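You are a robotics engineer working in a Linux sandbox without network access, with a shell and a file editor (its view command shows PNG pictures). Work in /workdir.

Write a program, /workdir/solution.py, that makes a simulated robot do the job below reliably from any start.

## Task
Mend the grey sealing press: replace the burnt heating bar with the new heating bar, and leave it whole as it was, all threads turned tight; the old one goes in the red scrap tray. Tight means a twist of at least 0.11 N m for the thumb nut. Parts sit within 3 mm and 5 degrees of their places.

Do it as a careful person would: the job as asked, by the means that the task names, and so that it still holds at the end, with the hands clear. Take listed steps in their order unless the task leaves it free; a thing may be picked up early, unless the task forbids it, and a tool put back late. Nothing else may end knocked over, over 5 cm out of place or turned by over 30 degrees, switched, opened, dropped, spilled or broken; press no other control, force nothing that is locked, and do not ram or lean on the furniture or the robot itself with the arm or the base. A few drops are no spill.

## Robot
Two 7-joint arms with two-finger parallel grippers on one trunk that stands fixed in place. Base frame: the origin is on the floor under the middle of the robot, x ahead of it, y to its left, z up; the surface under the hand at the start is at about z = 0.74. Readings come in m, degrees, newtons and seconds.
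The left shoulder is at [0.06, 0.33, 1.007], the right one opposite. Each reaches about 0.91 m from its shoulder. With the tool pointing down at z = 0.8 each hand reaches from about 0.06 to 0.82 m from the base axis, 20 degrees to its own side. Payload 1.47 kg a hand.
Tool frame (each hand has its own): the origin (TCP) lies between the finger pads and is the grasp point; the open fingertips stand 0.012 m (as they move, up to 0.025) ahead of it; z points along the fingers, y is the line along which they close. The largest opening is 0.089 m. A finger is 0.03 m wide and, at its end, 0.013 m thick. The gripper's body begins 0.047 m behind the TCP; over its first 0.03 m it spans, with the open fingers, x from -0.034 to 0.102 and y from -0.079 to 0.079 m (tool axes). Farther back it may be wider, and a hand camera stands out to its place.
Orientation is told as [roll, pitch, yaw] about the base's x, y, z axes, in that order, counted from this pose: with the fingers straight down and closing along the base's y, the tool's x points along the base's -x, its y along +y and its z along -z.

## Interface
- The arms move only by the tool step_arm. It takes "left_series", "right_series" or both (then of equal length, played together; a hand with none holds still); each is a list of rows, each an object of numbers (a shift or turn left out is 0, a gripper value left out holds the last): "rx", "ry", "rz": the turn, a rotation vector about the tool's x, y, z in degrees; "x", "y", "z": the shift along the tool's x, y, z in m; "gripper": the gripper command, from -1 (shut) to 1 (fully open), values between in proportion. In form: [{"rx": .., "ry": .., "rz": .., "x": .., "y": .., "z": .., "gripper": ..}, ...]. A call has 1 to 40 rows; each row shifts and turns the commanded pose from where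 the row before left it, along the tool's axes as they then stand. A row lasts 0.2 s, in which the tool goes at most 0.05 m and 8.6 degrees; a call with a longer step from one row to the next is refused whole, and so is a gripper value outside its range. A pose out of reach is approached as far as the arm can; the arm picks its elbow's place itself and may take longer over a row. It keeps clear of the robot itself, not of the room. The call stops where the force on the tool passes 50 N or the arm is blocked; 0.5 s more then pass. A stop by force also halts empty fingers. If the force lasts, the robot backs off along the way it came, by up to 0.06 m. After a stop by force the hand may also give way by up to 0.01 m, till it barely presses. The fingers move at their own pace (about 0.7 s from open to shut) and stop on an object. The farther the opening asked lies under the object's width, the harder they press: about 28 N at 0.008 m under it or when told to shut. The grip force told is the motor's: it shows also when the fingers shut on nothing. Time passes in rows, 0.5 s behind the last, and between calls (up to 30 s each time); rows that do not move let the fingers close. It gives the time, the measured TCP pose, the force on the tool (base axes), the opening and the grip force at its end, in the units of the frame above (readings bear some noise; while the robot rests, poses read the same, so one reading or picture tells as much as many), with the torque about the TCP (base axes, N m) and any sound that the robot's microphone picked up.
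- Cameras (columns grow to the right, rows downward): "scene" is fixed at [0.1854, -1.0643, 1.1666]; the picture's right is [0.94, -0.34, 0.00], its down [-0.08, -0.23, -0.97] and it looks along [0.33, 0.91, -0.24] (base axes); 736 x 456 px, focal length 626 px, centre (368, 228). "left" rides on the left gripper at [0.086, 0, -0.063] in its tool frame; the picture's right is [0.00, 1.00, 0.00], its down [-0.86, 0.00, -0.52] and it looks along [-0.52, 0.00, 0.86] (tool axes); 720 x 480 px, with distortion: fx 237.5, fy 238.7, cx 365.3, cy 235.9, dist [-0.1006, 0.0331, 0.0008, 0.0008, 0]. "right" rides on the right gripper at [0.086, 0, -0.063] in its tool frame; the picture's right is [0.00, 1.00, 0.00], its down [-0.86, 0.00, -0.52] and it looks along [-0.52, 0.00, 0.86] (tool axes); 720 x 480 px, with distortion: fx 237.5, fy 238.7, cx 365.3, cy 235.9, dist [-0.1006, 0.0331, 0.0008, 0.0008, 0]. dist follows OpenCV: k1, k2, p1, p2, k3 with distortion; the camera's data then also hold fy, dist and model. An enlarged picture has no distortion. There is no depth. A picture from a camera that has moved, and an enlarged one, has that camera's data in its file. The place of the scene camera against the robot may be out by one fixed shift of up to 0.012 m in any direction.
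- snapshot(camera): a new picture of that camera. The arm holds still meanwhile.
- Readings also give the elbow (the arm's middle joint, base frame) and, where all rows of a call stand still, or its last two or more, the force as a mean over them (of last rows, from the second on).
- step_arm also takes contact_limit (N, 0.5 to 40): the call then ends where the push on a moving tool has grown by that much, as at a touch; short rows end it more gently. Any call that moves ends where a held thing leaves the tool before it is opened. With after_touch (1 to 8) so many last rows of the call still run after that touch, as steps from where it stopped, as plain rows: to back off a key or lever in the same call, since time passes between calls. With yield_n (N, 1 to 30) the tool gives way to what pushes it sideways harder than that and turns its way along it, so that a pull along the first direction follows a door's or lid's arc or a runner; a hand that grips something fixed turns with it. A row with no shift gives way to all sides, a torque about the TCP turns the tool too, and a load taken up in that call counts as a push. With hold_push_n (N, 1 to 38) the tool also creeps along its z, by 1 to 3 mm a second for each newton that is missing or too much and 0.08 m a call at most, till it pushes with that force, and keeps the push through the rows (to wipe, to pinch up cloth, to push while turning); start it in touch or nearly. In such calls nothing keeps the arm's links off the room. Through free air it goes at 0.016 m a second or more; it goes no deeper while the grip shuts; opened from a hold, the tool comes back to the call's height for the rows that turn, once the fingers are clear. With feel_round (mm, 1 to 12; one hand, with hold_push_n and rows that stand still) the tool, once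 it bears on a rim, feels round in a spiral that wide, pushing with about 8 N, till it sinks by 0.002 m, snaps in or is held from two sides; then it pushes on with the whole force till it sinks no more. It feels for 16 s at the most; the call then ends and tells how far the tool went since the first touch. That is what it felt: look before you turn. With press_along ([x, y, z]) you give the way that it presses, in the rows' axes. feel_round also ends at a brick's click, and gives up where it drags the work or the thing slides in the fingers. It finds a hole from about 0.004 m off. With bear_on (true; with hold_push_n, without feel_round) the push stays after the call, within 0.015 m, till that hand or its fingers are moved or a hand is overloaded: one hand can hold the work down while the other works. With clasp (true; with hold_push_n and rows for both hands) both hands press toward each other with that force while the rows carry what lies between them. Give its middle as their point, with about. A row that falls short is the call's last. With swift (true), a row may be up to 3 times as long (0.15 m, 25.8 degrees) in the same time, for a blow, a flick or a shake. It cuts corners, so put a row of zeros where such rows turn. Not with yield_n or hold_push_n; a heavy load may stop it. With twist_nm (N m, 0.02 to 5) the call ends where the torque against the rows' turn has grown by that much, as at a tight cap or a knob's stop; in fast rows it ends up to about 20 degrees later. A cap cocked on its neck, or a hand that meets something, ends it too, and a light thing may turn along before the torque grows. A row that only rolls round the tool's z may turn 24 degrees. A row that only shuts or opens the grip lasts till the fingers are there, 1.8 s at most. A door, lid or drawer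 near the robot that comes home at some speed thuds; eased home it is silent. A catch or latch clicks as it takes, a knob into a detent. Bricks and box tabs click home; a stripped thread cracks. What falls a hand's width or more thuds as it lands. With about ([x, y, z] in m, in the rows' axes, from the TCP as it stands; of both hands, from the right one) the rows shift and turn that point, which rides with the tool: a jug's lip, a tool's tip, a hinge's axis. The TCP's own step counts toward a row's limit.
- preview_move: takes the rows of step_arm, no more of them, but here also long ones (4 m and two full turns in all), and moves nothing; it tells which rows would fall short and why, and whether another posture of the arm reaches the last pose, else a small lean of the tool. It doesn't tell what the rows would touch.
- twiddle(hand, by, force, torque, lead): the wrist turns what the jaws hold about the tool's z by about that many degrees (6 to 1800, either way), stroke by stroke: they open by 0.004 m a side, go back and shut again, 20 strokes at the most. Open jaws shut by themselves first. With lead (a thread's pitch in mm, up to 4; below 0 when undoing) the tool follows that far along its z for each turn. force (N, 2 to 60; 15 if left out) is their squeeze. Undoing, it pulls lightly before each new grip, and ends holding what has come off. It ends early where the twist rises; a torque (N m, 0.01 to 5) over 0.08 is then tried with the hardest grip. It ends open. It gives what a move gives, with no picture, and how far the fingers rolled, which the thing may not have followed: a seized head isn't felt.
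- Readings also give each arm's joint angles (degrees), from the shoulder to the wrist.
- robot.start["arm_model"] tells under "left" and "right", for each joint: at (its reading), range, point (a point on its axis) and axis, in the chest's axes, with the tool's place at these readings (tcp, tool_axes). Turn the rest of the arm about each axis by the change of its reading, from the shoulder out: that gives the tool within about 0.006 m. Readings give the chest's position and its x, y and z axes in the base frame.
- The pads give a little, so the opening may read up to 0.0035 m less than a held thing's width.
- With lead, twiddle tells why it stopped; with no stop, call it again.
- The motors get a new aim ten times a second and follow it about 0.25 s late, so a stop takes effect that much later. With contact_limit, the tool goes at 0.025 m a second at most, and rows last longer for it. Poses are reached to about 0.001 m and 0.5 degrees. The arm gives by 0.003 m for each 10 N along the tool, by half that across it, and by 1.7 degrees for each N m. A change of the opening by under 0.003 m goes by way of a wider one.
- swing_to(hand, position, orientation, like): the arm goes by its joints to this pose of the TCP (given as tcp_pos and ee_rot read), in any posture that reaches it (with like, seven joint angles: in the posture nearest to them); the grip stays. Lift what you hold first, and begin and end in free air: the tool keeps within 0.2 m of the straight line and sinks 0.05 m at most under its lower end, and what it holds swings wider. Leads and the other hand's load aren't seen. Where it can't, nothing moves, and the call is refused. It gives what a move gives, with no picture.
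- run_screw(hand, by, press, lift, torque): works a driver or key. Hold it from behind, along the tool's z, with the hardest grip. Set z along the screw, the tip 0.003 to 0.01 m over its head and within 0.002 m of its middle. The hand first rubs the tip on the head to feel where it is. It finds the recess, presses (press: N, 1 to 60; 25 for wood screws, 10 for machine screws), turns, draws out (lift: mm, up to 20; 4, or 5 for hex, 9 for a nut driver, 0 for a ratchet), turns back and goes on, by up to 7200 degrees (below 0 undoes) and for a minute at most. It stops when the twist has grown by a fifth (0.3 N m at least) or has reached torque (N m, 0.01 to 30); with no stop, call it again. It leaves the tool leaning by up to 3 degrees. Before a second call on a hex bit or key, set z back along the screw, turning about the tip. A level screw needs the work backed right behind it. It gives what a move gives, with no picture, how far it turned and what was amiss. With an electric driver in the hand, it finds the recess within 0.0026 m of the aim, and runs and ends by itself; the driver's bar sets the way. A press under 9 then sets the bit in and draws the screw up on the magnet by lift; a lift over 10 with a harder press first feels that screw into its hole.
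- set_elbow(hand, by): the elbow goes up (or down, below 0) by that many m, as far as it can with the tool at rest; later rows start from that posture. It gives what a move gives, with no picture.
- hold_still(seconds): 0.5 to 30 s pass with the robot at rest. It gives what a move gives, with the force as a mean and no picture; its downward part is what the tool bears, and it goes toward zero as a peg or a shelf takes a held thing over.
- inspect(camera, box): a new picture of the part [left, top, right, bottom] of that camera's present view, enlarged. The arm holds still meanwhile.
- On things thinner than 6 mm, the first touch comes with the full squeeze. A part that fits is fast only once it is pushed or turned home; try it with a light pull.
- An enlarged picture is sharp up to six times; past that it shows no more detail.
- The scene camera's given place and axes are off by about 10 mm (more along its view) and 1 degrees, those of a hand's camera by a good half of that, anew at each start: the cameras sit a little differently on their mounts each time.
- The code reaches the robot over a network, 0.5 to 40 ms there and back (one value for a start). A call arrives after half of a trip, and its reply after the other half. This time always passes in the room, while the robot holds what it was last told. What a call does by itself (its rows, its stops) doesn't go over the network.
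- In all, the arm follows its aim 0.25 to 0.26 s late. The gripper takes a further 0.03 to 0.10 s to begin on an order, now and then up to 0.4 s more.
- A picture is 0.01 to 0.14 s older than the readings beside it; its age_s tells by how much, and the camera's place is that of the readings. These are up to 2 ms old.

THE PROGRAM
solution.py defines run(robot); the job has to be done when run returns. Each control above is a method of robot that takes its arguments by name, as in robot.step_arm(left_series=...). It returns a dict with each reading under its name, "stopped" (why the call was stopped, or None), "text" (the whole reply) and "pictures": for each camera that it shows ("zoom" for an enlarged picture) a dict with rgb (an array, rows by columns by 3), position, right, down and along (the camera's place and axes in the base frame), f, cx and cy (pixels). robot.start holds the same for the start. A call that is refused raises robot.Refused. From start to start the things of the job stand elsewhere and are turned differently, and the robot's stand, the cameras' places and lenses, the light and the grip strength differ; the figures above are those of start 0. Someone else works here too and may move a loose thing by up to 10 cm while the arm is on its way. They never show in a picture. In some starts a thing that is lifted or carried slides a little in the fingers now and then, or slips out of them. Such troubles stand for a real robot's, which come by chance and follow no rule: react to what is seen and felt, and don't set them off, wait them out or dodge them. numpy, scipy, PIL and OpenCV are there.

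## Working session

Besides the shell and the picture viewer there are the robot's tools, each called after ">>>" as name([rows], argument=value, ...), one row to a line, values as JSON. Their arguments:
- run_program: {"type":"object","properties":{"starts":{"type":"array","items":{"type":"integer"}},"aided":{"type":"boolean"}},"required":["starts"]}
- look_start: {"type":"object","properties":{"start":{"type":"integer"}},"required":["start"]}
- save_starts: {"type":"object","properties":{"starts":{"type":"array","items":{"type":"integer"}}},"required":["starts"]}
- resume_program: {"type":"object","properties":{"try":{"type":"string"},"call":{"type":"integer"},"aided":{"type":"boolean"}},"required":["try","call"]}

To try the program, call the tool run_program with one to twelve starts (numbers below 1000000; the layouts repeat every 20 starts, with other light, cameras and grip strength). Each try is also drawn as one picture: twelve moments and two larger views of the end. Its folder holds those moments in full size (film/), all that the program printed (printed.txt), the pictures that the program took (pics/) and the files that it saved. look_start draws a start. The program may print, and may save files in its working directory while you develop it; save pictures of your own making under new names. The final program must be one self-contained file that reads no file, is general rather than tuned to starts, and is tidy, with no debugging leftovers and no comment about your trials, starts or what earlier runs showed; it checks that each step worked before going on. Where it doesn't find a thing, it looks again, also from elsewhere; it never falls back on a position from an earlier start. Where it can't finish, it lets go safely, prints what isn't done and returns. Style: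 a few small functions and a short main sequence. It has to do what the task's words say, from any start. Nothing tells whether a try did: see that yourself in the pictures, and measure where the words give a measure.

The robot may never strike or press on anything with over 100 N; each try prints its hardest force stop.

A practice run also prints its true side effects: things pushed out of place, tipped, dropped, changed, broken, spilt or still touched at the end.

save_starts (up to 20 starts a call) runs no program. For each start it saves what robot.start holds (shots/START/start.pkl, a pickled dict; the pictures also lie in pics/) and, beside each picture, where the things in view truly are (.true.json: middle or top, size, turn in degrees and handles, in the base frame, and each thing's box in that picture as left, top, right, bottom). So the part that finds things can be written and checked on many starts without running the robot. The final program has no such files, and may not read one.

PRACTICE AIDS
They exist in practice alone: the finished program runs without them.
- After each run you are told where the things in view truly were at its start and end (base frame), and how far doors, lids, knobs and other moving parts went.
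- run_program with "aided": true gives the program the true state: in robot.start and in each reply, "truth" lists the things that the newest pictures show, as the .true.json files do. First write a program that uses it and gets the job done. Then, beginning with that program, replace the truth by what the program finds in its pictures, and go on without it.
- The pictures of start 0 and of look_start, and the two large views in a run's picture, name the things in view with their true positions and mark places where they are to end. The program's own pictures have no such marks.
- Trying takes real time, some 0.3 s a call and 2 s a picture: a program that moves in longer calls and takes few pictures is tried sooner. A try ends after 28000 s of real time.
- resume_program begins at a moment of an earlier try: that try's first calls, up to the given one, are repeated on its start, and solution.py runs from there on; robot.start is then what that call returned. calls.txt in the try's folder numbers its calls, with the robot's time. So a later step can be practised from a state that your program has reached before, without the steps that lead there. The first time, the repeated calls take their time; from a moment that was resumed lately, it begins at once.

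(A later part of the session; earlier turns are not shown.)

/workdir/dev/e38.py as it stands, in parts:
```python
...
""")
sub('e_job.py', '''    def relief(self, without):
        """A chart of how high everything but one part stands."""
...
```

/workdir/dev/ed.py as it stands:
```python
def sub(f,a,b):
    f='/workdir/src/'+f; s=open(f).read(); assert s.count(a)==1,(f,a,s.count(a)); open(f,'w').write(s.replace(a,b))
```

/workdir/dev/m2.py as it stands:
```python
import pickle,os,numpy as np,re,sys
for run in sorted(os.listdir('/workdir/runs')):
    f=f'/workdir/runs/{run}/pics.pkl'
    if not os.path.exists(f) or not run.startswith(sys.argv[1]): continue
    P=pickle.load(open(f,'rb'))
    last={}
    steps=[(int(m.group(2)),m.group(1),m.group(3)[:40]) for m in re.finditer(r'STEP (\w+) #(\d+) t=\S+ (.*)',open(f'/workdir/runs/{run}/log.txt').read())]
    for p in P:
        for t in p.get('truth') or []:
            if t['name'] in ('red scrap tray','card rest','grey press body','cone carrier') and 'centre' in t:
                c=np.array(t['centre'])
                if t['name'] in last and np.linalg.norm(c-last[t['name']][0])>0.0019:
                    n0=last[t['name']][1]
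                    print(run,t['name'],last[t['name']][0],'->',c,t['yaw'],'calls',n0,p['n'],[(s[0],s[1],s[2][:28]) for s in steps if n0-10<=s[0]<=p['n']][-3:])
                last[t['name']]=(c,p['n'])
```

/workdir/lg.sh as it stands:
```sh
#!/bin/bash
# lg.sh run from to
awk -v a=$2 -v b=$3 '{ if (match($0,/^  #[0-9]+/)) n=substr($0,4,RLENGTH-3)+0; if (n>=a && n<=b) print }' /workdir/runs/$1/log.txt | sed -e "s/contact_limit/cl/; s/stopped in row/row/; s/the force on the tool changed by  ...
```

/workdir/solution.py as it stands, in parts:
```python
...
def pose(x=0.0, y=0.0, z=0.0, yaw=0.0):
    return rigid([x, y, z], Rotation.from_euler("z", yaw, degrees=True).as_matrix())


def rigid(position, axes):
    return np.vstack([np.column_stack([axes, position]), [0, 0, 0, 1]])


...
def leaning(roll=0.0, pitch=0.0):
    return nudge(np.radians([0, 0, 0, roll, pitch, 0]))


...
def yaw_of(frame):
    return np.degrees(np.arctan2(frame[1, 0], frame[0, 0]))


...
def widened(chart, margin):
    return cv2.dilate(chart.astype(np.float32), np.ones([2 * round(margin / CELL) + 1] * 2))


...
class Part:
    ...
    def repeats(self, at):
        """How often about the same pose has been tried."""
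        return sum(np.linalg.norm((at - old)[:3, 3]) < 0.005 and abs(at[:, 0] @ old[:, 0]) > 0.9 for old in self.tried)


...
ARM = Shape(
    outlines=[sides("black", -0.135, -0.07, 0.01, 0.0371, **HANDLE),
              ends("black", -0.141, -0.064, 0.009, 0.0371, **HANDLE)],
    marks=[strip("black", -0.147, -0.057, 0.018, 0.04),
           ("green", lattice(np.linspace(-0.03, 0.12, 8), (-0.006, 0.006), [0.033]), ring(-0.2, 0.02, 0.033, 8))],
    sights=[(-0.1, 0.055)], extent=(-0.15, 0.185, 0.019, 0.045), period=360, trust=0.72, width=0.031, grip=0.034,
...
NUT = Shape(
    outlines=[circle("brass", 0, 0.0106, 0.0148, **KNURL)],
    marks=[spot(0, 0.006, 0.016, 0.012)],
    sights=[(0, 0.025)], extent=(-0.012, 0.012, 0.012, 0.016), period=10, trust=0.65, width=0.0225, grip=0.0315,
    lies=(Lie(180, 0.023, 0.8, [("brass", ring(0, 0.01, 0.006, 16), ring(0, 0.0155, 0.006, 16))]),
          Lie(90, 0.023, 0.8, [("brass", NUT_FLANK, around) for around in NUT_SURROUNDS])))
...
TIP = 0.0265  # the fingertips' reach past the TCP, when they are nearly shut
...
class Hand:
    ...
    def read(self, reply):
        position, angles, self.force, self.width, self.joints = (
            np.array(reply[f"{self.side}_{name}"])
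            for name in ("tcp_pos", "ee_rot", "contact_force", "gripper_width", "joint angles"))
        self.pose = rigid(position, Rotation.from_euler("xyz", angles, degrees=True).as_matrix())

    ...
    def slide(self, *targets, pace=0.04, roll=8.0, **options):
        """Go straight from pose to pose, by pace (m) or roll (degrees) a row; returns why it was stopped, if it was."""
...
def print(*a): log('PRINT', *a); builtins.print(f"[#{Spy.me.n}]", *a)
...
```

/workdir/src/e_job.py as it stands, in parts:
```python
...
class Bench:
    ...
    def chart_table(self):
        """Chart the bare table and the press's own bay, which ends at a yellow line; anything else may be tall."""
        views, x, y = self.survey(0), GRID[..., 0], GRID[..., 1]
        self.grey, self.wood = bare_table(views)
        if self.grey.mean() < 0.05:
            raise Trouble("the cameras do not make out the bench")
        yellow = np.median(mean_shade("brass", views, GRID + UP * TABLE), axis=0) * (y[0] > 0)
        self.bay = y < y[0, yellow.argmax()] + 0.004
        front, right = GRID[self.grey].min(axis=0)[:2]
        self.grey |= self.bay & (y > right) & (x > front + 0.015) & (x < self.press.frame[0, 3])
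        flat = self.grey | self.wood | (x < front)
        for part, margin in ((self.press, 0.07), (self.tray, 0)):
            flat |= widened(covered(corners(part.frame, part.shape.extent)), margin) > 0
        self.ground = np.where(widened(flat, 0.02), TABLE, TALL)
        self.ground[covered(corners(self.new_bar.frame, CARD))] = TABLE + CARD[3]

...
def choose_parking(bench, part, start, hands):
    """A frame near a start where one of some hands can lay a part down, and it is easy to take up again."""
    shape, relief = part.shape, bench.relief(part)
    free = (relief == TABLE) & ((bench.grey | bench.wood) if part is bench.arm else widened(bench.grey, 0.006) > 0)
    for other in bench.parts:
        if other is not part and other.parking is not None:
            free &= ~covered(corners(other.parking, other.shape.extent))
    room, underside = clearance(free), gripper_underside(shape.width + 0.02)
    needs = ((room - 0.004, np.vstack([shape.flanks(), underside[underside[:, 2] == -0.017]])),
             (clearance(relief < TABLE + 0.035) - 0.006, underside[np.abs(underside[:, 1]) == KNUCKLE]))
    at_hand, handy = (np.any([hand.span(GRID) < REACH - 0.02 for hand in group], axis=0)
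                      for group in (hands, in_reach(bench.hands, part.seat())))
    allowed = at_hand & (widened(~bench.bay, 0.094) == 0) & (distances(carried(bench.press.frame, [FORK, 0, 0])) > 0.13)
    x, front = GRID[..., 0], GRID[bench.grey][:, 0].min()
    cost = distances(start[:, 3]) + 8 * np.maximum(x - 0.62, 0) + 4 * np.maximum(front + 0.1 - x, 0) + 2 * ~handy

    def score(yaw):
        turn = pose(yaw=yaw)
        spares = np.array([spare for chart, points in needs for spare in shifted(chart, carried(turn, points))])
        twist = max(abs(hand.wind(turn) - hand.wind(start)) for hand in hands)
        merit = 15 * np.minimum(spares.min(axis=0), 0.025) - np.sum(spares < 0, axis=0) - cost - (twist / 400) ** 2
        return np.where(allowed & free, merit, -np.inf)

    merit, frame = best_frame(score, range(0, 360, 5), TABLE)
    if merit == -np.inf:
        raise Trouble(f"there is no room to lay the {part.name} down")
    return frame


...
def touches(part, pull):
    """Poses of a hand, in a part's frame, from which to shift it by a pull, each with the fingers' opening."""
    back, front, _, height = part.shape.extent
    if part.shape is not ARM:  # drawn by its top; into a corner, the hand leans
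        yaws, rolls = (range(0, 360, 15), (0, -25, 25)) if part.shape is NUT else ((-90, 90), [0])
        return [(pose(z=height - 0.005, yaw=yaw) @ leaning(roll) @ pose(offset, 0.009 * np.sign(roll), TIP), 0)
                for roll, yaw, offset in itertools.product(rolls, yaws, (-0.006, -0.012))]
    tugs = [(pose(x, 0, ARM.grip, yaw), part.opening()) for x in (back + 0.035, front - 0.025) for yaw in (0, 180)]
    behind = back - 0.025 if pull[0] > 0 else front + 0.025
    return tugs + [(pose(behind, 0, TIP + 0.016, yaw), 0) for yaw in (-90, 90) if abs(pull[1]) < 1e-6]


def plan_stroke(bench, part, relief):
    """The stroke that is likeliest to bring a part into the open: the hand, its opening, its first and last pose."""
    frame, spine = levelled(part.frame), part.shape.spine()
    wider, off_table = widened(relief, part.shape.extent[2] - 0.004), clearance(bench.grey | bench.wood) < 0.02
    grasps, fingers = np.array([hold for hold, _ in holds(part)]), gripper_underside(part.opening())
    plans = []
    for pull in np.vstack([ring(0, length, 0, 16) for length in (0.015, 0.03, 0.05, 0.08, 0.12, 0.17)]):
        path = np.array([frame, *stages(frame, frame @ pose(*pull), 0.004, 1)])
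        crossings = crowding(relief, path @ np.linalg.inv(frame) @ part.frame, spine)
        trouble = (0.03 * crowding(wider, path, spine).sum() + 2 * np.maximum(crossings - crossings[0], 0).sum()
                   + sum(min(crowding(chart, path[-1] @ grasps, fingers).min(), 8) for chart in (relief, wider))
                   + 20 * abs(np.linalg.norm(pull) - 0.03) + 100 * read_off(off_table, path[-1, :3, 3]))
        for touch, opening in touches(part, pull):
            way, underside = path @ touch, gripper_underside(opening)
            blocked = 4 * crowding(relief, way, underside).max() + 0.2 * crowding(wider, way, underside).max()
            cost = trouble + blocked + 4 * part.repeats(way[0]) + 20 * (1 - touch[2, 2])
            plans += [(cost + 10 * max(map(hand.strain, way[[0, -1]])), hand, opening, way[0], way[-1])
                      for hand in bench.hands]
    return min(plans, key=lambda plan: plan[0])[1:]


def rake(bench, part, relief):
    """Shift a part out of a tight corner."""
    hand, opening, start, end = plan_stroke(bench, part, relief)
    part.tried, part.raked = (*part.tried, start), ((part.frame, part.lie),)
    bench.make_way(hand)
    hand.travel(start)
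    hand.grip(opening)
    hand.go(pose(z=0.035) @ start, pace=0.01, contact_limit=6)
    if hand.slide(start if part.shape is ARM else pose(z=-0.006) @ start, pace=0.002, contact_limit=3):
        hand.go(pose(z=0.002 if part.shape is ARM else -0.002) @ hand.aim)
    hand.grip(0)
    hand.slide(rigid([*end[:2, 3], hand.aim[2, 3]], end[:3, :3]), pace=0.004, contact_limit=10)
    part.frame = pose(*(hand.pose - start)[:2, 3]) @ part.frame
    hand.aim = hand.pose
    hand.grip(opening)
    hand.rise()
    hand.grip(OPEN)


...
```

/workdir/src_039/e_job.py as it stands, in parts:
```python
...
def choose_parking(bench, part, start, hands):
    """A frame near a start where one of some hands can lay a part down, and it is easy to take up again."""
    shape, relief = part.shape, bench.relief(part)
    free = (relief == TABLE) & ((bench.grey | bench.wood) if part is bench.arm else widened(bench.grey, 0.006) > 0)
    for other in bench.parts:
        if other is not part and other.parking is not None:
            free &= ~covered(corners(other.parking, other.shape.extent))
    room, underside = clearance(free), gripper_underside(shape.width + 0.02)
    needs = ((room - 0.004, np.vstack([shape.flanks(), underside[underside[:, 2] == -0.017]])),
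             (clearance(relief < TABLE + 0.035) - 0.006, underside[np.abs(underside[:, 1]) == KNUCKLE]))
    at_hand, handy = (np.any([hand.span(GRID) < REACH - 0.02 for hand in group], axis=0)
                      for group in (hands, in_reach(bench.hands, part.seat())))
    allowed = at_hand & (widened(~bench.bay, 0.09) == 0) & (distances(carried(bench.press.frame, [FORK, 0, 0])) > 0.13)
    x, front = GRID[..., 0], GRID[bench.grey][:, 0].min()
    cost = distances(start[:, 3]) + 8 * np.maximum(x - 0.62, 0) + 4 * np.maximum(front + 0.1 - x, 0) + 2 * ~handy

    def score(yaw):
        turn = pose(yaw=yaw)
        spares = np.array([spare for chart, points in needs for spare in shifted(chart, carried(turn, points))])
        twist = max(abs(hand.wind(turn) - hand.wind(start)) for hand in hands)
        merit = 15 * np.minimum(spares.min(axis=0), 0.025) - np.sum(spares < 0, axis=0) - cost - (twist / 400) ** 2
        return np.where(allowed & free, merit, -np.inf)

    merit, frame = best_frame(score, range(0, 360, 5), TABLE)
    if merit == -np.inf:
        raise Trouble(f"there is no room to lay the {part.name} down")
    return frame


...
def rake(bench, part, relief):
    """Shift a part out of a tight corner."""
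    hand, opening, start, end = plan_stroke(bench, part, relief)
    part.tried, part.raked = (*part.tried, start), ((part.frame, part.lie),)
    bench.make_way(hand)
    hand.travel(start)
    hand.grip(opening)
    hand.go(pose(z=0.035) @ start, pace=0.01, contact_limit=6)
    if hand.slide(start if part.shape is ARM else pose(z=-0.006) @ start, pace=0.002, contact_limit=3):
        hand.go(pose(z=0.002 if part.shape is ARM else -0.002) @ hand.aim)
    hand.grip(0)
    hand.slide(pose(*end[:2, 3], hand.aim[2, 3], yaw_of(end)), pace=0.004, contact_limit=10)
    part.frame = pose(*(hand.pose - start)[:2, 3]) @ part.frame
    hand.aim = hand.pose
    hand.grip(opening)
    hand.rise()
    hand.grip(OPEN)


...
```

View /workdir/runs/042_start460/film.png

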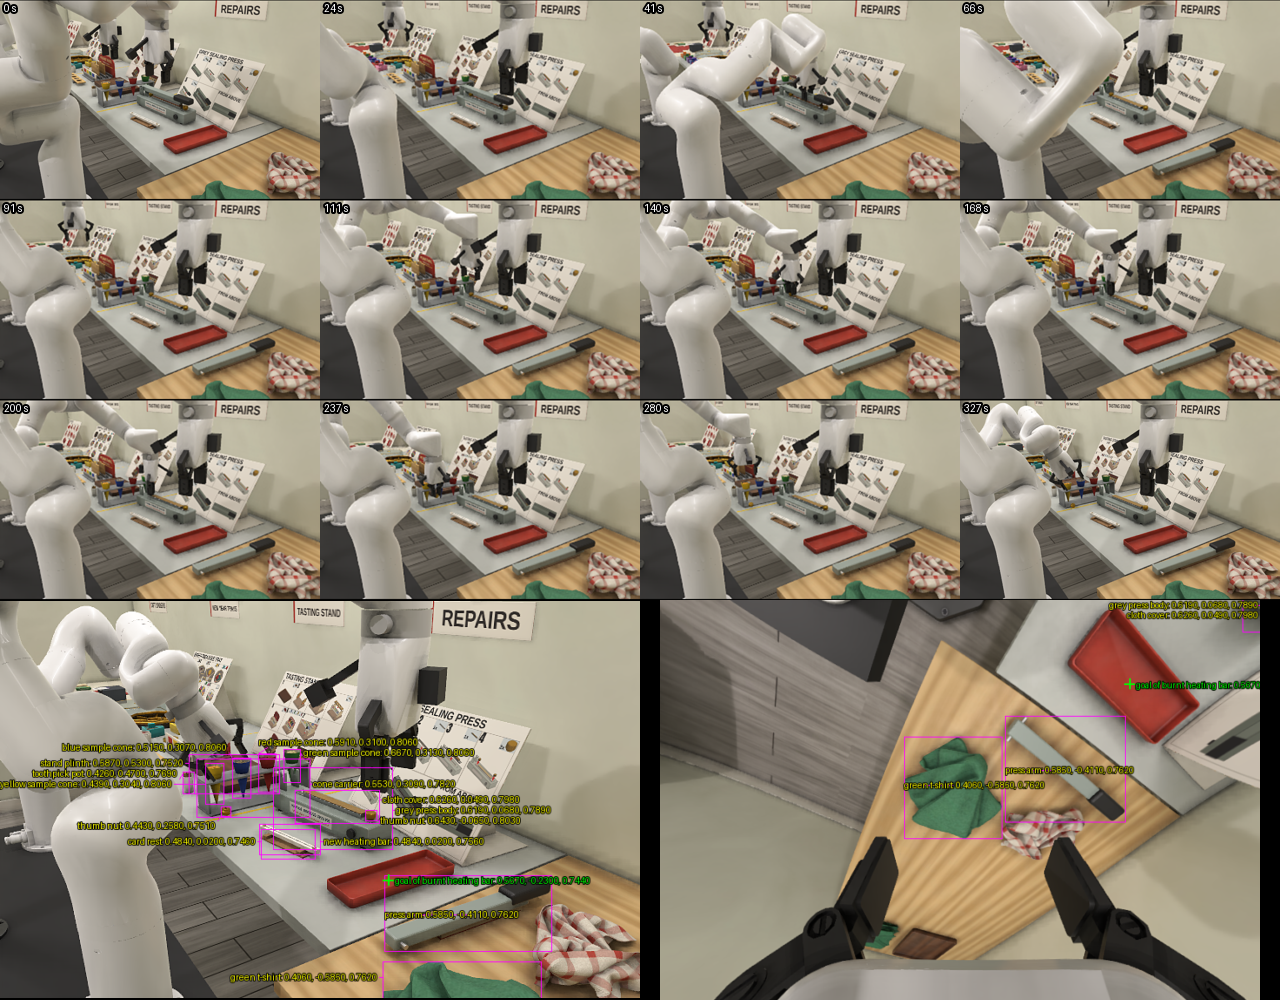

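```bash
cd /workdir; grep -n "50 N\|passed\|backed\|gave way" runs/042_start452/calls.txt | head; head -5 runs/042_start452/calls.txt | cut -c1-200; ./lg.sh 042_start452 350 730 200 | grep -v "^FIT\|^HOME\|^SEARCH" | grep "STEP\|STOP\|PRINT" | cut -c1-200 | head -70
```

```text
1 0.1 s inspect
2 0.1 s inspect
3 1.4 s step_arm
4 2.4 s hold_still
5 2.4 s inspect
PRINT dumped thumb nut [576.6 254. 810.] [0. 0. 0.]
STEP move #353 t=565.8 ['thumb nut [575.7 254.5 811.7] [0.1 0.2 100.2]']
STEP peer #378 t=593.1 ['left', 'thumb nut [575.7 254.5 811.7] [0.1 0.2 100.2]', '[580. 252. 752.] [0. 0. 100.]']
STEP rake #393 t=607.6 ['thumb nut lie 90 [584. 256.3 740.] [0. 0. 92.9]']
 #397 t=634.6 l 21 {'cl': 3} p=[0.5836 0.2445 0.814] r=[0.1 -0.3 92.8] F=[-0.7 0.1 0.4] Tz=0.03 w=0.0 q=[-7.4 24.1 17.9] STOP row 2 (left hand): force
STEP peer #403 t=645.1 ['left', 'thumb nut lie 90 [512.7 223.6 740.] [0. 0. 92.9]', '[512.7 223.6 740.] [0. 0. 92.9]']
STEP peer #412 t=651.6 ['left', 'thumb nut lie 90 [512.7 223.6 740.] [0. 0. 92.9]', '[584. 256.3 740.] [0. 0. 92.9]']
STEP pick #427 t=664.5 ['left', 'thumb nut lie 90 [583.5 255.5 740.] [0. 0. 96.8]', '[584.7 245.6 770.1] [0. -10. 96.8]']
 #430 t=672.0 l 11 {'cl': 10} p=[0.5831 0.2483 0.8151] r=[-0.1 -10.1 97.] F=[0.2 3.8 -1.1] Tz=0.13 w=0.0377 q=[0.8 25.3 12.4] STOP row 10 (left hand): force
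PRINT the left hand fell short: row 10 (left hand): force
STEP move #434 t=676.4 ['thumb nut lie 90 [583.5 255.5 740.] [0. 0. 96.8]']
STEP peer #434 t=676.4 ['left', 'thumb nut lie 90 [583.5 255.5 740.] [0. 0. 96.8]', '[583.5 255.5 740.] [0. 0. 96.8]']
STEP rake #449 t=687.8 ['thumb nut lie 90 [583.3 256.4 740.] [0. 0. 94.7]']
 #453 t=717.1 l 21 {'cl': 3} p=[0.584 0.2509 0.7955] r=[0.1 -0.3 94.7] F=[0. -1. -0.2] Tz=0.04 w=0.0 q=[-2.9 25.6 12.2] STOP row 11 (left hand): force
STEP peer #459 t=727.0 ['left', 'thumb nut lie 90 [512.8 219.3 740.] [0. 0. 94.7]', '[512.8 219.3 740.] [0. 0. 94.7]']
STEP peer #468 t=733.3 ['left', 'thumb nut lie 90 [512.8 219.3 740.] [0. 0. 94.7]', '[583.3 256.4 740.] [0. 0. 94.7]']
STEP pick #483 t=748.9 ['left', 'thumb nut lie 90 [583.6 254.6 740.] [0. 0. 93.9]', '[589.5 237.2 766.3] [-0. -20. 108.9]']
 #486 t=755.1 l 11 {'cl': 10} p=[0.5882 0.2384 0.8427] r=[-0.2 -20.3 109.] F=[-1.9 2.1 -0.7] Tz=0.04 w=0.0363 q=[10.7 29.3 6.7] STOP row 7 (left hand): force
PRINT the left hand fell short: row 7 (left hand): force
STEP move #490 t=759.5 ['thumb nut lie 90 [583.6 254.6 740.] [0. 0. 93.9]']
STEP peer #490 t=759.5 ['left', 'thumb nut lie 90 [583.6 254.6 740.] [0. 0. 93.9]', '[583.6 254.6 740.] [0. 0. 93.9]']
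STEP rake #505 t=774.4 ['thumb nut lie 90 [583.6 255.4 740.] [0. 0. 94.1]']
 #508 t=799.2 l 9 {'cl': 6} p=[0.591 0.2447 0.8172] r=[-25.1 0. 139.] F=[-0.9 -0.1 0.5] Tz=0.05 w=0.0001 q=[6.7 20.5 8.4] STOP row 9 (left hand): force
PRINT the left hand fell short: row 9 (left hand): force
STEP move #512 t=804.0 ['thumb nut lie 90 [583.6 255.4 740.] [0. 0. 94.1]']
STEP peer #512 t=804.0 ['left', 'thumb nut lie 90 [583.6 255.4 740.] [0. 0. 94.1]', '[583.6 255.4 740.] [0. 0. 94.1]']
STEP pick #527 t=819.0 ['left', 'thumb nut lie 90 [583.8 256.7 740.] [0. 0. 97.2]', '[589.4 242.9 769.2] [0. -10. 112.2]']
 #530 t=827.9 l 11 {'cl': 10} p=[0.5931 0.2421 0.8153] r=[-0.8 -9.5 112.7] F=[0.3 1.2 1.5] Tz=0.01 w=0.0365 q=[3. 27.9 10.4] STOP row 11 (left hand): force
PRINT the left hand fell short: row 11 (left hand): force
STEP move #534 t=832.5 ['thumb nut lie 90 [583.8 256.7 740.] [0. 0. 97.2]']
STEP peer #534 t=832.5 ['left', 'thumb nut lie 90 [583.8 256.7 740.] [0. 0. 97.2]', '[583.8 256.7 740.] [0. 0. 97.2]']
STEP rake #549 t=845.1 ['thumb nut lie 90 [583.2 254. 740.] [0. 0. 95.9]']
 #553 t=868.1 l 21 {'cl': 3} p=[0.5841 0.2419 0.7922] r=[-0.2 0.1 95.9] F=[-0.9 -0.1 0.4] Tz=0.03 w=0.0002 q=[2.1 25.7 7.9] STOP row 12 (left hand): force
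 #556 t=870.9 l 20 {'cl': 10} p=[0.5765 0.2387 0.7922] r=[-0.2 0.3 96.1] F=[0.3 -0.4 -0.2] Tz=0.0 w=0.0002 q=[2.2 24.6 8.1] STOP row 4 (left hand): force
STEP peer #559 t=875.4 ['left', 'thumb nut lie 90 [575.3 250.6 740.] [0. 0. 95.9]', '[575.3 250.6 740.] [0. 0. 95.9]']
STEP pick #574 t=888.1 ['left', 'thumb nut lie 90 [583.4 257.3 740.] [0. 0. 94.5]', '[584.2 247.3 770.1] [-0. -10. 94.5]']
 #577 t=896.6 l 11 {'cl': 10} p=[0.5835 0.2525 0.7987] r=[-0.4 -10.2 94.7] F=[1.3 2.4 0.8] Tz=0.04 w=0.0372 q=[6.2 26.2 5.9] STOP row 11 (left hand): force
PRINT the left hand fell short: row 11 (left hand): force
STEP move #581 t=901.8 ['thumb nut lie 90 [583.4 257.3 740.] [0. 0. 94.5]']
STEP peer #581 t=901.8 ['left', 'thumb nut lie 90 [583.4 257.3 740.] [0. 0. 94.5]', '[583.4 257.3 740.] [0. 0. 94.5]']
STEP rake #596 t=913.4 ['thumb nut lie 90 [583. 256.7 740.] [0. 0. 96.9]']
 #600 t=937.6 l 21 {'cl': 3} p=[0.5845 0.2498 0.7923] r=[-0.1 0. 96.9] F=[-1.3 0.2 1.1] Tz=-0.03 w=0.0 q=[2.2 25.6 6.9] STOP row 13 (left hand): force
 #603 t=940.7 l 21 {'cl': 10} p=[0.5754 0.244 0.7919] r=[-0.4 0.4 97.3] F=[-2.7 -0.8 3.9] Tz=0.0 w=0.0 q=[2.4 24.2 7.3] STOP row 5 (left hand): force
STEP peer #606 t=944.4 ['left', 'thumb nut lie 90 [574.7 250. 740.] [0. 0. 96.9]', '[574.7 250. 740.] [0. 0. 96.9]']
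STEP pick #621 t=956.2 ['left', 'thumb nut lie 90 [583.8 257.5 740.] [0. 0. 94.1]', '[594.1 242.3 766.3] [0. -20. 124.1]']
 #624 t=965.6 l 11 {'cl': 10} p=[0.5932 0.2416 0.8032] r=[0.1 -20. 124.] F=[-2.8 1.9 1.2] Tz=-0.04 w=0.0372 q=[7.1 36.4 9.3] STOP row 11 (left hand): force
PRINT the left hand fell short: row 11 (left hand): force
STEP move #628 t=970.0 ['thumb nut lie 90 [583.8 257.5 740.] [0. 0. 94.1]']
STEP peer #628 t=970.0 ['left', 'thumb nut lie 90 [583.8 257.5 740.] [0. 0. 94.1]', '[583.8 257.5 740.] [0. 0. 94.1]']
STEP rake #643 t=982.6 ['thumb nut lie 90 [583.9 255.4 740.] [0. 0. 90.9]']
 #647 t=1002.5 l 21 {'cl': 3} p=[0.5833 0.2432 0.7924] r=[0. -0.3 91.] F=[-1.4 0.5 0.1] Tz=0.0 w=0.0 q=[1.6 25.7 8.4] STOP row 12 (left hand): force
 #650 t=1005.6 l 20 {'cl': 10} p=[0.5688 0.2369 0.7921] r=[-0.3 0.1 90.9] F=[-1.3 0.2 2.6] Tz=0.01 w=0.0 q=[1.7 23.6 9.] STOP row 6 (left hand): force
STEP peer #653 t=1009.4 ['left', 'thumb nut lie 90 [568.6 248.9 740.] [0. 0. 90.9]', '[568.6 248.9 740.] [0. 0. 90.9]']
STEP pick #668 t=1021.2 ['left', 'thumb nut lie 90 [583.6 254.2 740.] [0. 0. 95.]', '[581. 239.5 769.2] [0. -10. 80.]']
 #671 t=1028.2 l 11 {'cl': 10} p=[0.5816 0.2405 0.8197] r=[-0.1 -9.9 79.9] F=[-2. 0.2 0.1] Tz=0.01 w=0.0364 q=[5.1 22.9 8.5] STOP row 10 (left hand): force
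PRINT the left hand fell short: row 10 (left hand): force
STEP move #675 t=1032.7 ['thumb nut lie 90 [583.6 254.2 740.] [0. 0. 95.]']
STEP peer #675 t=1032.7 ['left', 'thumb nut lie 90 [583.6 254.2 740.] [0. 0. 95.]', '[583.6 254.2 740.] [0. 0. 95.]']
STEP rake #690 t=1045.2 ['thumb nut lie 90 [583.7 258. 740.] [0. 0. 94.1]']
 #694 t=1076.7 l 21 {'cl': 3} p=[0.5854 0.2515 0.7922] r=[-0.1 0. 94.3] F=[-0.9 -0.1 1.1] Tz=-0.01 w=0.0 q=[1.1 25.7 7.8] STOP row 13 (left hand): force
 #697 t=1079.1 l 31 {'cl': 10} p=[0.5828 0.2482 0.7919] r=[-0.3 0.2 94.1] F=[-2.8 -0.9 3.8] Tz=-0.02 w=0.0 q=[1.1 25.3 8.1] STOP row 3 (left hand): force
STEP peer #700 t=1082.9 ['left', 'thumb nut lie 90 [582.4 254.2 740.] [0. 0. 94.1]', '[582.4 254.2 740.] [0. 0. 94.1]']
STEP pick #715 t=1094.6 ['left', 'thumb nut lie 90 [583.5 253.6 740.] [0. 0. 96.1]', '[583.8 251.3 772.1] [-0. -20. 96.1]']
 #725 t=1107.6 l 7 {'cl': 6} p=[0.5855 0.2503 0.7998] r=[-0.8 -19.6 96.1] F=[-0.3 -0.1 0.5] Tz=-0.03 w=0.0371 q=[10.7 29.2 5.1] STOP row 2 (left hand): force
PRINT The press is not mended: the fingers met something on their way.
```

```bash
cd /workdir; python dev/m2.py 042; ./lg.sh 042_start472 160 630 200 | grep -v "^FIT\|^HOME\|^SEARCH" | grep "STEP r\|STEP pi\|STOP\|PRINT" | cut -c1-190 | head -70
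```

```text
042_start472 cone carrier [0.551 0.316 0.782] -> [0.542 0.295 0.782] -88.0 calls 391 408 [(399, 'choose_parking', "['thumb nut lie 180 [530.8 2"), (399, 'put', "['left', '[524. 142. 740.] ["), (405, 'peer', "['left', 'thumb nut lie 180 ")]
PRINT dumped thumb nut [536.9 254. 790.] [0. 0. 0.]
STEP rake #182 t=281.7 ['thumb nut [535.9 254.8 740.] [0. 0. 100.]']
 #186 t=304.7 l 21 {'cl': 3} p=[0.536 0.2431 0.7814] r=[-25.1 -0.2 99.8] F=[-0.2 -0.2 0.5] Tz=0.05 w=0.0 q=[4.8 16.3 0.4] STOP row 18 (left hand): force
STEP pick #198 t=317.6 ['left', 'thumb nut [495. 228.3 740.] [0. -0. 100.]', '[495. 228.3 771.5] [0. -0. 85.]']
 #210 t=341.9 l 17 {'cl': 4} p=[0.5225 0.1456 0.7728] r=[0. -0.1 150.1] F=[0.2 0.3 0.9] Tz=-0.02 w=0.0224 q=[31.1 23.3 -9.4] STOP row 13 (left hand): force
PRINT parked [([0.523, 0.145, 0.748], -41.0, 0), ([0.551, -0.06, 0.803], -107.0, 0)]
STEP pick #225 t=356.4 ['left', 'thumb nut [523.2 145.3 740.] [-0. -0. 165.]', '[523.2 145.3 771.5] [-0. -0. 135.]']
PRINT dumped thumb nut [569. 228. 810.] [0. 0. 0.]
STEP rake #258 t=402.7 ['thumb nut [569.1 227.6 740.] [-0. -0. 130.]']
 #262 t=433.4 l 21 {'cl': 3} p=[0.5625 0.2296 0.7812] r=[25.3 0. -34.9] F=[0.3 0.2 -0.3] Tz=0.0 w=0.0003 q=[72.9 38.2 -54.6] STOP row 19 (left hand): force
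STEP pick #276 t=461.7 ['left', 'thumb nut [494.2 201.8 740.] [-0. -0. 130.]', '[494.2 201.8 771.5] [0. -0. 85.]']
 #289 t=486.1 l 17 {'cl': 4} p=[0.5218 0.1445 0.7718] r=[0. 0.1 150.1] F=[0. 0.1 -0.2] Tz=0.01 w=0.0228 q=[5.9 23.9 16.1] STOP row 13 (left hand): force
PRINT parked [([0.522, 0.144, 0.748], -4.0, 0), ([0.551, -0.06, 0.803], -107.0, 0)]
STEP pick #304 t=500.1 ['left', 'thumb nut [521.9 144.1 740.] [-0. 0. -165.]', '[521.9 144.1 771.5] [-0. -0. 135.]']
PRINT dumped thumb nut [515.6 245.8 790.] [0. 0. 0.]
STEP rake #357 t=563.1 ['thumb nut lie 180 [530.1 277.3 740.] [0. 0. -52.]']
 #361 t=585.0 l 21 {'cl': 3} p=[0.5301 0.2645 0.7912] r=[-25.1 0.3 97.9] F=[0. 0.2 0.2] Tz=-0.02 w=0.0001 q=[-7.6 13.8 9.] STOP row 14 (left hand): force
STEP pick #391 t=615.9 ['left', 'thumb nut lie 180 [530.8 276.9 740.] [0. 0. -61.5]', '[530.3 258.5 766.3] [-0. -20. 88.5]']
 #402 t=644.4 l 17 {'cl': 4} p=[0.5123 0.144 0.7753] r=[0.4 49.9 -180.] F=[0.1 -0.1 0.6] Tz=0.01 w=0.0227 q=[54.1 20. -26.4] STOP row 12 (left hand): force
STEP pick #420 t=664.1 ['left', 'thumb nut lie 90 [519. 128.2 740.] [0. 0. -178.3]', '[527. 128.4 770.1] [0. -20. -178.3]']
 #432 t=693.7 l 16 {'cl': 4} p=[0.5063 0.1316 0.7676] r=[0.5 49.9 -179.6] F=[-0.4 0.5 0.5] Tz=0.04 w=0.0228 q=[2.8 20.7 26.1] STOP row 11 (left hand): force
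PRINT parked [([0.516, 0.131, 0.748], -171.0, 0), ([0.551, -0.06, 0.803], -107.0, 0)]
STEP pick #456 t=718.1 ['left', 'thumb nut [516.4 130.7 740.] [-0. 0. -127.4]', '[516.4 130.7 771.5] [-0. -0. 127.6]']
PRINT dumped thumb nut [564.7 231.1 810.] [0. 0. 0.]
STEP rake #509 t=785.2 ['thumb nut lie 90 [558.8 242.5 740.] [0. 0. 44.7]']
 #513 t=816.9 l 21 {'cl': 3} p=[0.561 0.2319 0.7875] r=[-24.9 -0.1 119.7] F=[-0.2 -0.3 0.1] Tz=-0.01 w=0.0 q=[-1.4 19.4 14.2] STOP row 17 (left hand): force
STEP rake #534 t=839.7 ['thumb nut lie 180 [544.7 234.4 740.] [0. 0. -149.4]']
 #538 t=864.5 l 21 {'cl': 3} p=[0.5481 0.2234 0.7811] r=[-25.3 -0.1 120.6] F=[-0.2 -0.7 0.6] Tz=-0.01 w=0.0 q=[6.9 18.6 7.2] STOP row 19 (left hand): force
STEP pick #559 t=885.9 ['left', 'thumb nut lie 180 [526.3 216.1 740.] [0. 0. 81.4]', '[521.2 209.8 770.1] [0. -20. 51.4]']
 #571 t=914.4 l 16 {'cl': 4} p=[0.5053 0.1421 0.7697] r=[-0.3 50.2 -175.3] F=[-0.3 0.4 1.] Tz=-0.01 w=0.0225 q=[104.6 76.4 -76.7] STOP row 9 (left hand): force
STEP pick #591 t=943.7 ['left', 'thumb nut lie 90 [520.4 139.2 740.] [0. 0. -175.5]', '[528.4 139.8 770.1] [0. -20. -175.5]']
 #603 t=969.5 l 17 {'cl': 4} p=[0.5045 0.1393 0.7678] r=[-0.1 50. -175.3] F=[-0.4 -0.3 0.6] Tz=-0.01 w=0.0227 q=[22.6 18.8 7.5] STOP row 11 (left hand): force
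PRINT parked [([0.513, 0.139, 0.748], -126.0, 0), ([0.551, -0.06, 0.803], -107.0, 0)]
PRINT The press is mended, and the burnt bar is in the scrap tray.
```

```bash
cd /workdir; grep -n "STOP" runs/042_start452/log.txt | grep -v "force on the tool changed by as much\|twist\|torque" | cut -c1-400 | head; ./lg.sh 042_start472 391 400 220 | grep -v "^FIT\|^HOME\|^SEARCH"
```

```text
185:  #185 t=281.5 l 21 {'contact_limit': 10} p=[0.5504 0.2343 0.7812] r=[-25.4   0.  100. ] F=[-1.1  0.2  1.9] Tz=0.01 w=0.0 q=[15.  18.2 -8.6] STOP stopped in row 5 (left hand): the force on the tool passed its limit at 50 N (the readings ['stops so far: 1, the hardest at 50 N']
 #392 t=618.4 l 3 p=[0.5296 0.2583 0.9007] r=[0. -20.2 88.7] F=[-1.5 0.3 0.] Tz=-0.02 w=0.0889 q=[17.5 9.2 -0.7] 
 #393 t=620.3 l 1 g p=[0.5295 0.2574 0.9008] r=[0. -20.2 88.7] F=[-0.1 0.8 -0.5] Tz=0.0 w=0.0373 q=[17.6 9.3 -0.6] 
 #394 t=625.2 l 11 {'cl': 10} p=[0.5303 0.2582 0.7897] r=[0.1 -20.2 88.7] F=[-0.4 0. -0.1] Tz=-0.01 w=0.0373 q=[17.2 21. -1.6] 
 #395 t=625.9 l 1 p=[0.5304 0.258 0.79] r=[0. -20.2 88.7] F=[0.4 1.1 -0.7] Tz=0.01 w=0.0373 q=[17.2 20.9 -1.6] 
 #396 t=626.7 l 1 p=[0.5304 0.2579 0.7907] r=[-0.1 -19.8 88.4] F=[0.4 -0.5 -0.2] Tz=-0.01 w=0.0373 q=[17. 20.6 -1.5] 
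 #397 t=628.6 l 7 {'cl': 6} p=[0.5301 0.259 0.768] r=[0. -19.9 88.3] F=[-0.5 0.4 1.6] Tz=-0.03 w=0.0373 q=[17.1 23.6 -1.9] 
 #398 t=629.5 l 1 g p=[0.5307 0.2579 0.7687] r=[-0.1 -19.9 88.3] F=[0.8 0.1 4.] Tz=0.04 w=0.0227 q=[17.1 23.6 -1.9] 
 #399 t=631.4 l 7 {'cl': 14} p=[0.5313 0.2594 0.7869] r=[-0.1 -19.8 88.3] F=[-0.5 0.1 0.3] Tz=0.0 w=0.0227 q=[16.7 21.2 -1.5] 
STEP lay_aside #399 t=631.4 ['left', 'thumb nut lie 180 [530.8 276.9 740.] [0. 0. -61.5]']
STEP choose_parking #399 t=631.4 ['thumb nut lie 180 [530.8 276.9 740.] [0. 0. -61.5]', '[531. 285. 762.9] [0. 0. 88.5]']
PARK [524. 142. 740.] [0. 0. 170.]
STEP put #399 t=631.4 ['left', '[524. 142. 740.] [0. 0. 170.]']
 #400 t=639.8 l 32 p=[0.5122 0.144 0.823] r=[0.4 49.8 -180.] F=[0.1 -0.2 -1.8] Tz=0.0 w=0.0227 q=[66. 12.6 -40.4] 
```

```bash
cd /workdir/dev; python - <<'E'
from ed import sub
sub('e_job.py','''    if part.shape is not ARM:  # drawn by its top; into a corner, the hand leans
        yaws, rolls = (range(0, 360, 15), (0, -25, 25)) if part.shape is NUT else ((-90, 90), [0])
        return [(pose(z=height - 0.005, yaw=yaw) @ leaning(roll) @ pose(offset, 0.009 * np.sign(roll), TIP), 0)
                for roll, yaw, offset in itertools.product(rolls, yaws, (-0.006, -0.012))]
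''','''    if part.shape is not ARM:  # drawn by its top
        yaws = range(0, 360, 30) if part.shape is NUT else (-90, 90)
        return [(pose(z=TIP + height - 0.005, yaw=yaw) @ pose(aside), 0) for yaw in yaws for aside in (-0.006, -0.012)]
''')
sub('e_job.py'," + 4 * part.repeats(way[0]) + 20 * (1 - touch[2, 2])"," + 4 * part.repeats(way[0])")
sub('e_job.py',"hand.slide(rigid([*end[:2, 3], hand.aim[2, 3]], end[:3, :3]), pace=0.004","hand.slide(pose(*end[:2, 3], hand.aim[2, 3], yaw_of(end)), pace=0.004")
sub('e_job.py',"yellow.argmax()] + 0.004","yellow.argmax()]")
sub('e_job.py',"widened(~bench.bay, 0.094)","widened(~bench.bay, 0.09)")
E
cd ..; for f in src/*.py; do diff src_039/$(basename $f) $f; done; awk 'length>120' src/*.py; ./mk.sh final; cp -r src src_043
python - <<'E'
import ast,re,collections
s=open('/workdir/solution.py').read(); t=ast.parse(s)
names=set()
for n in ast.walk(t):
    if isinstance(n,(ast.FunctionDef,ast.ClassDef)): names.add(n.name)
    if isinstance(n,ast.Name) and isinstance(n.ctx,ast.Store): names.add(n.id)
    if isinstance(n,ast.Attribute) and isinstance(n.ctx,ast.Store): names.add(n.attr)
    if isinstance(n,ast.arg): names.add(n.arg)
loads=collections.Counter()
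for n in ast.walk(t):
    if isinstance(n,ast.Name) and isinstance(n.ctx,ast.Load): loads[n.id]+=1
    if isinstance(n,ast.Attribute) and isinstance(n.ctx,ast.Load): loads[n.attr]+=1
print([n for n in names if not loads[n]])
for f in ast.walk(t):
    if isinstance(f,ast.FunctionDef):
        st={n.id for n in ast.walk(f) if isinstance(n,ast.Name) and isinstance(n.ctx,ast.Store)}|{a.arg for a in f.args.args}
        ld={n.id for n in ast.walk(f) if isinstance(n,ast.Name) and isinstance(n.ctx,ast.Load)}
        u=st-ld-{'_','self'}
        if u: print(f.name,u)
print(max((f.end_lineno-f.lineno,f.name) for f in ast.walk(t) if isinstance(f,ast.FunctionDef)))
E
grep -n "truth\|open(" solution.py
```

```text
136a137,139
>     def twist(self, frame):
>         return abs(self.wind(frame) - 80) / 4000
> 
139c142
<         return max(reach, 0.7 - reach) + (not self.reaches(frame)) + abs(self.wind(frame) - 80) / 4000
---
>         return max(reach, 0.7 - reach) + (not self.reaches(frame)) + self.twist(frame)
335,336c335,337
<         if agreement(shape.outlines, frame, views) > 0.6:
<             hand.held = np.linalg.inv(hand.pose) @ frame
---
>         if agreement(shape.outlines, frame, views) < 0.6:
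>             raise Trouble(f"the {part.name} has shifted in the fingers")
>         hand.held = np.linalg.inv(hand.pose) @ frame
340,341c341,343
<     if seated and shape is not ARM and hand.pose[2, 3] > target[2, 3] + 0.002:
<         hand.play([np.zeros(6)] * 3, hold_push_n=4, feel_round=4)
---
>     for feeling in ({}, {"feel_round": 4}):  # a light push first; if that is not enough, feel for the hole
>         if seated and shape is not ARM and hand.pose[2, 3] > target[2, 3] + 0.002:
>             hand.play([np.zeros(6)] * 8, hold_push_n=4, **feeling)
434c436
<             others = [(pose(z=0.1 * part.opening()) @ leaning(roll=lean) @ square, 0.2)
---
>             others = [(pose(z=0.06 * part.opening()) @ leaning(roll=lean) @ square, 0.2)
453c455,457
<         ways += [(cramped + 100 * (not hand.reaches(at)), drawback + hand.strain(at), hand, at) for hand in hands]
---
>         for hand in hands:
>             effort = drawback + hand.strain(at) + 0.9 * hand.twist(part.goal() @ hold) * (part.shape is not NUT)
>             ways.append((cramped + 100 * (not hand.reaches(at)), effort, hand, at))
462c466
<         return [(pose(z=TIP + height - 0.005, yaw=yaw) @ pose(back), 0) for yaw in yaws for back in (-0.006, -0.012)]
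---
>         return [(pose(z=TIP + height - 0.005, yaw=yaw) @ pose(aside), 0) for yaw in yaws for aside in (-0.006, -0.012)]
483,484c487,489
<             plans += [(trouble + blocked + 4 * part.repeats(way[0]) + 10 * max(map(hand.strain, way[[0, -1]])),
<                        hand, opening, way[0], way[-1]) for hand in bench.hands]
---
>             cost = trouble + blocked + 4 * part.repeats(way[0])
>             plans += [(cost + 10 * max(map(hand.strain, way[[0, -1]])), hand, opening, way[0], way[-1])
>                       for hand in bench.hands]
1415 solution.py
['_', 'run', '__init__']
(32, 'put')
```

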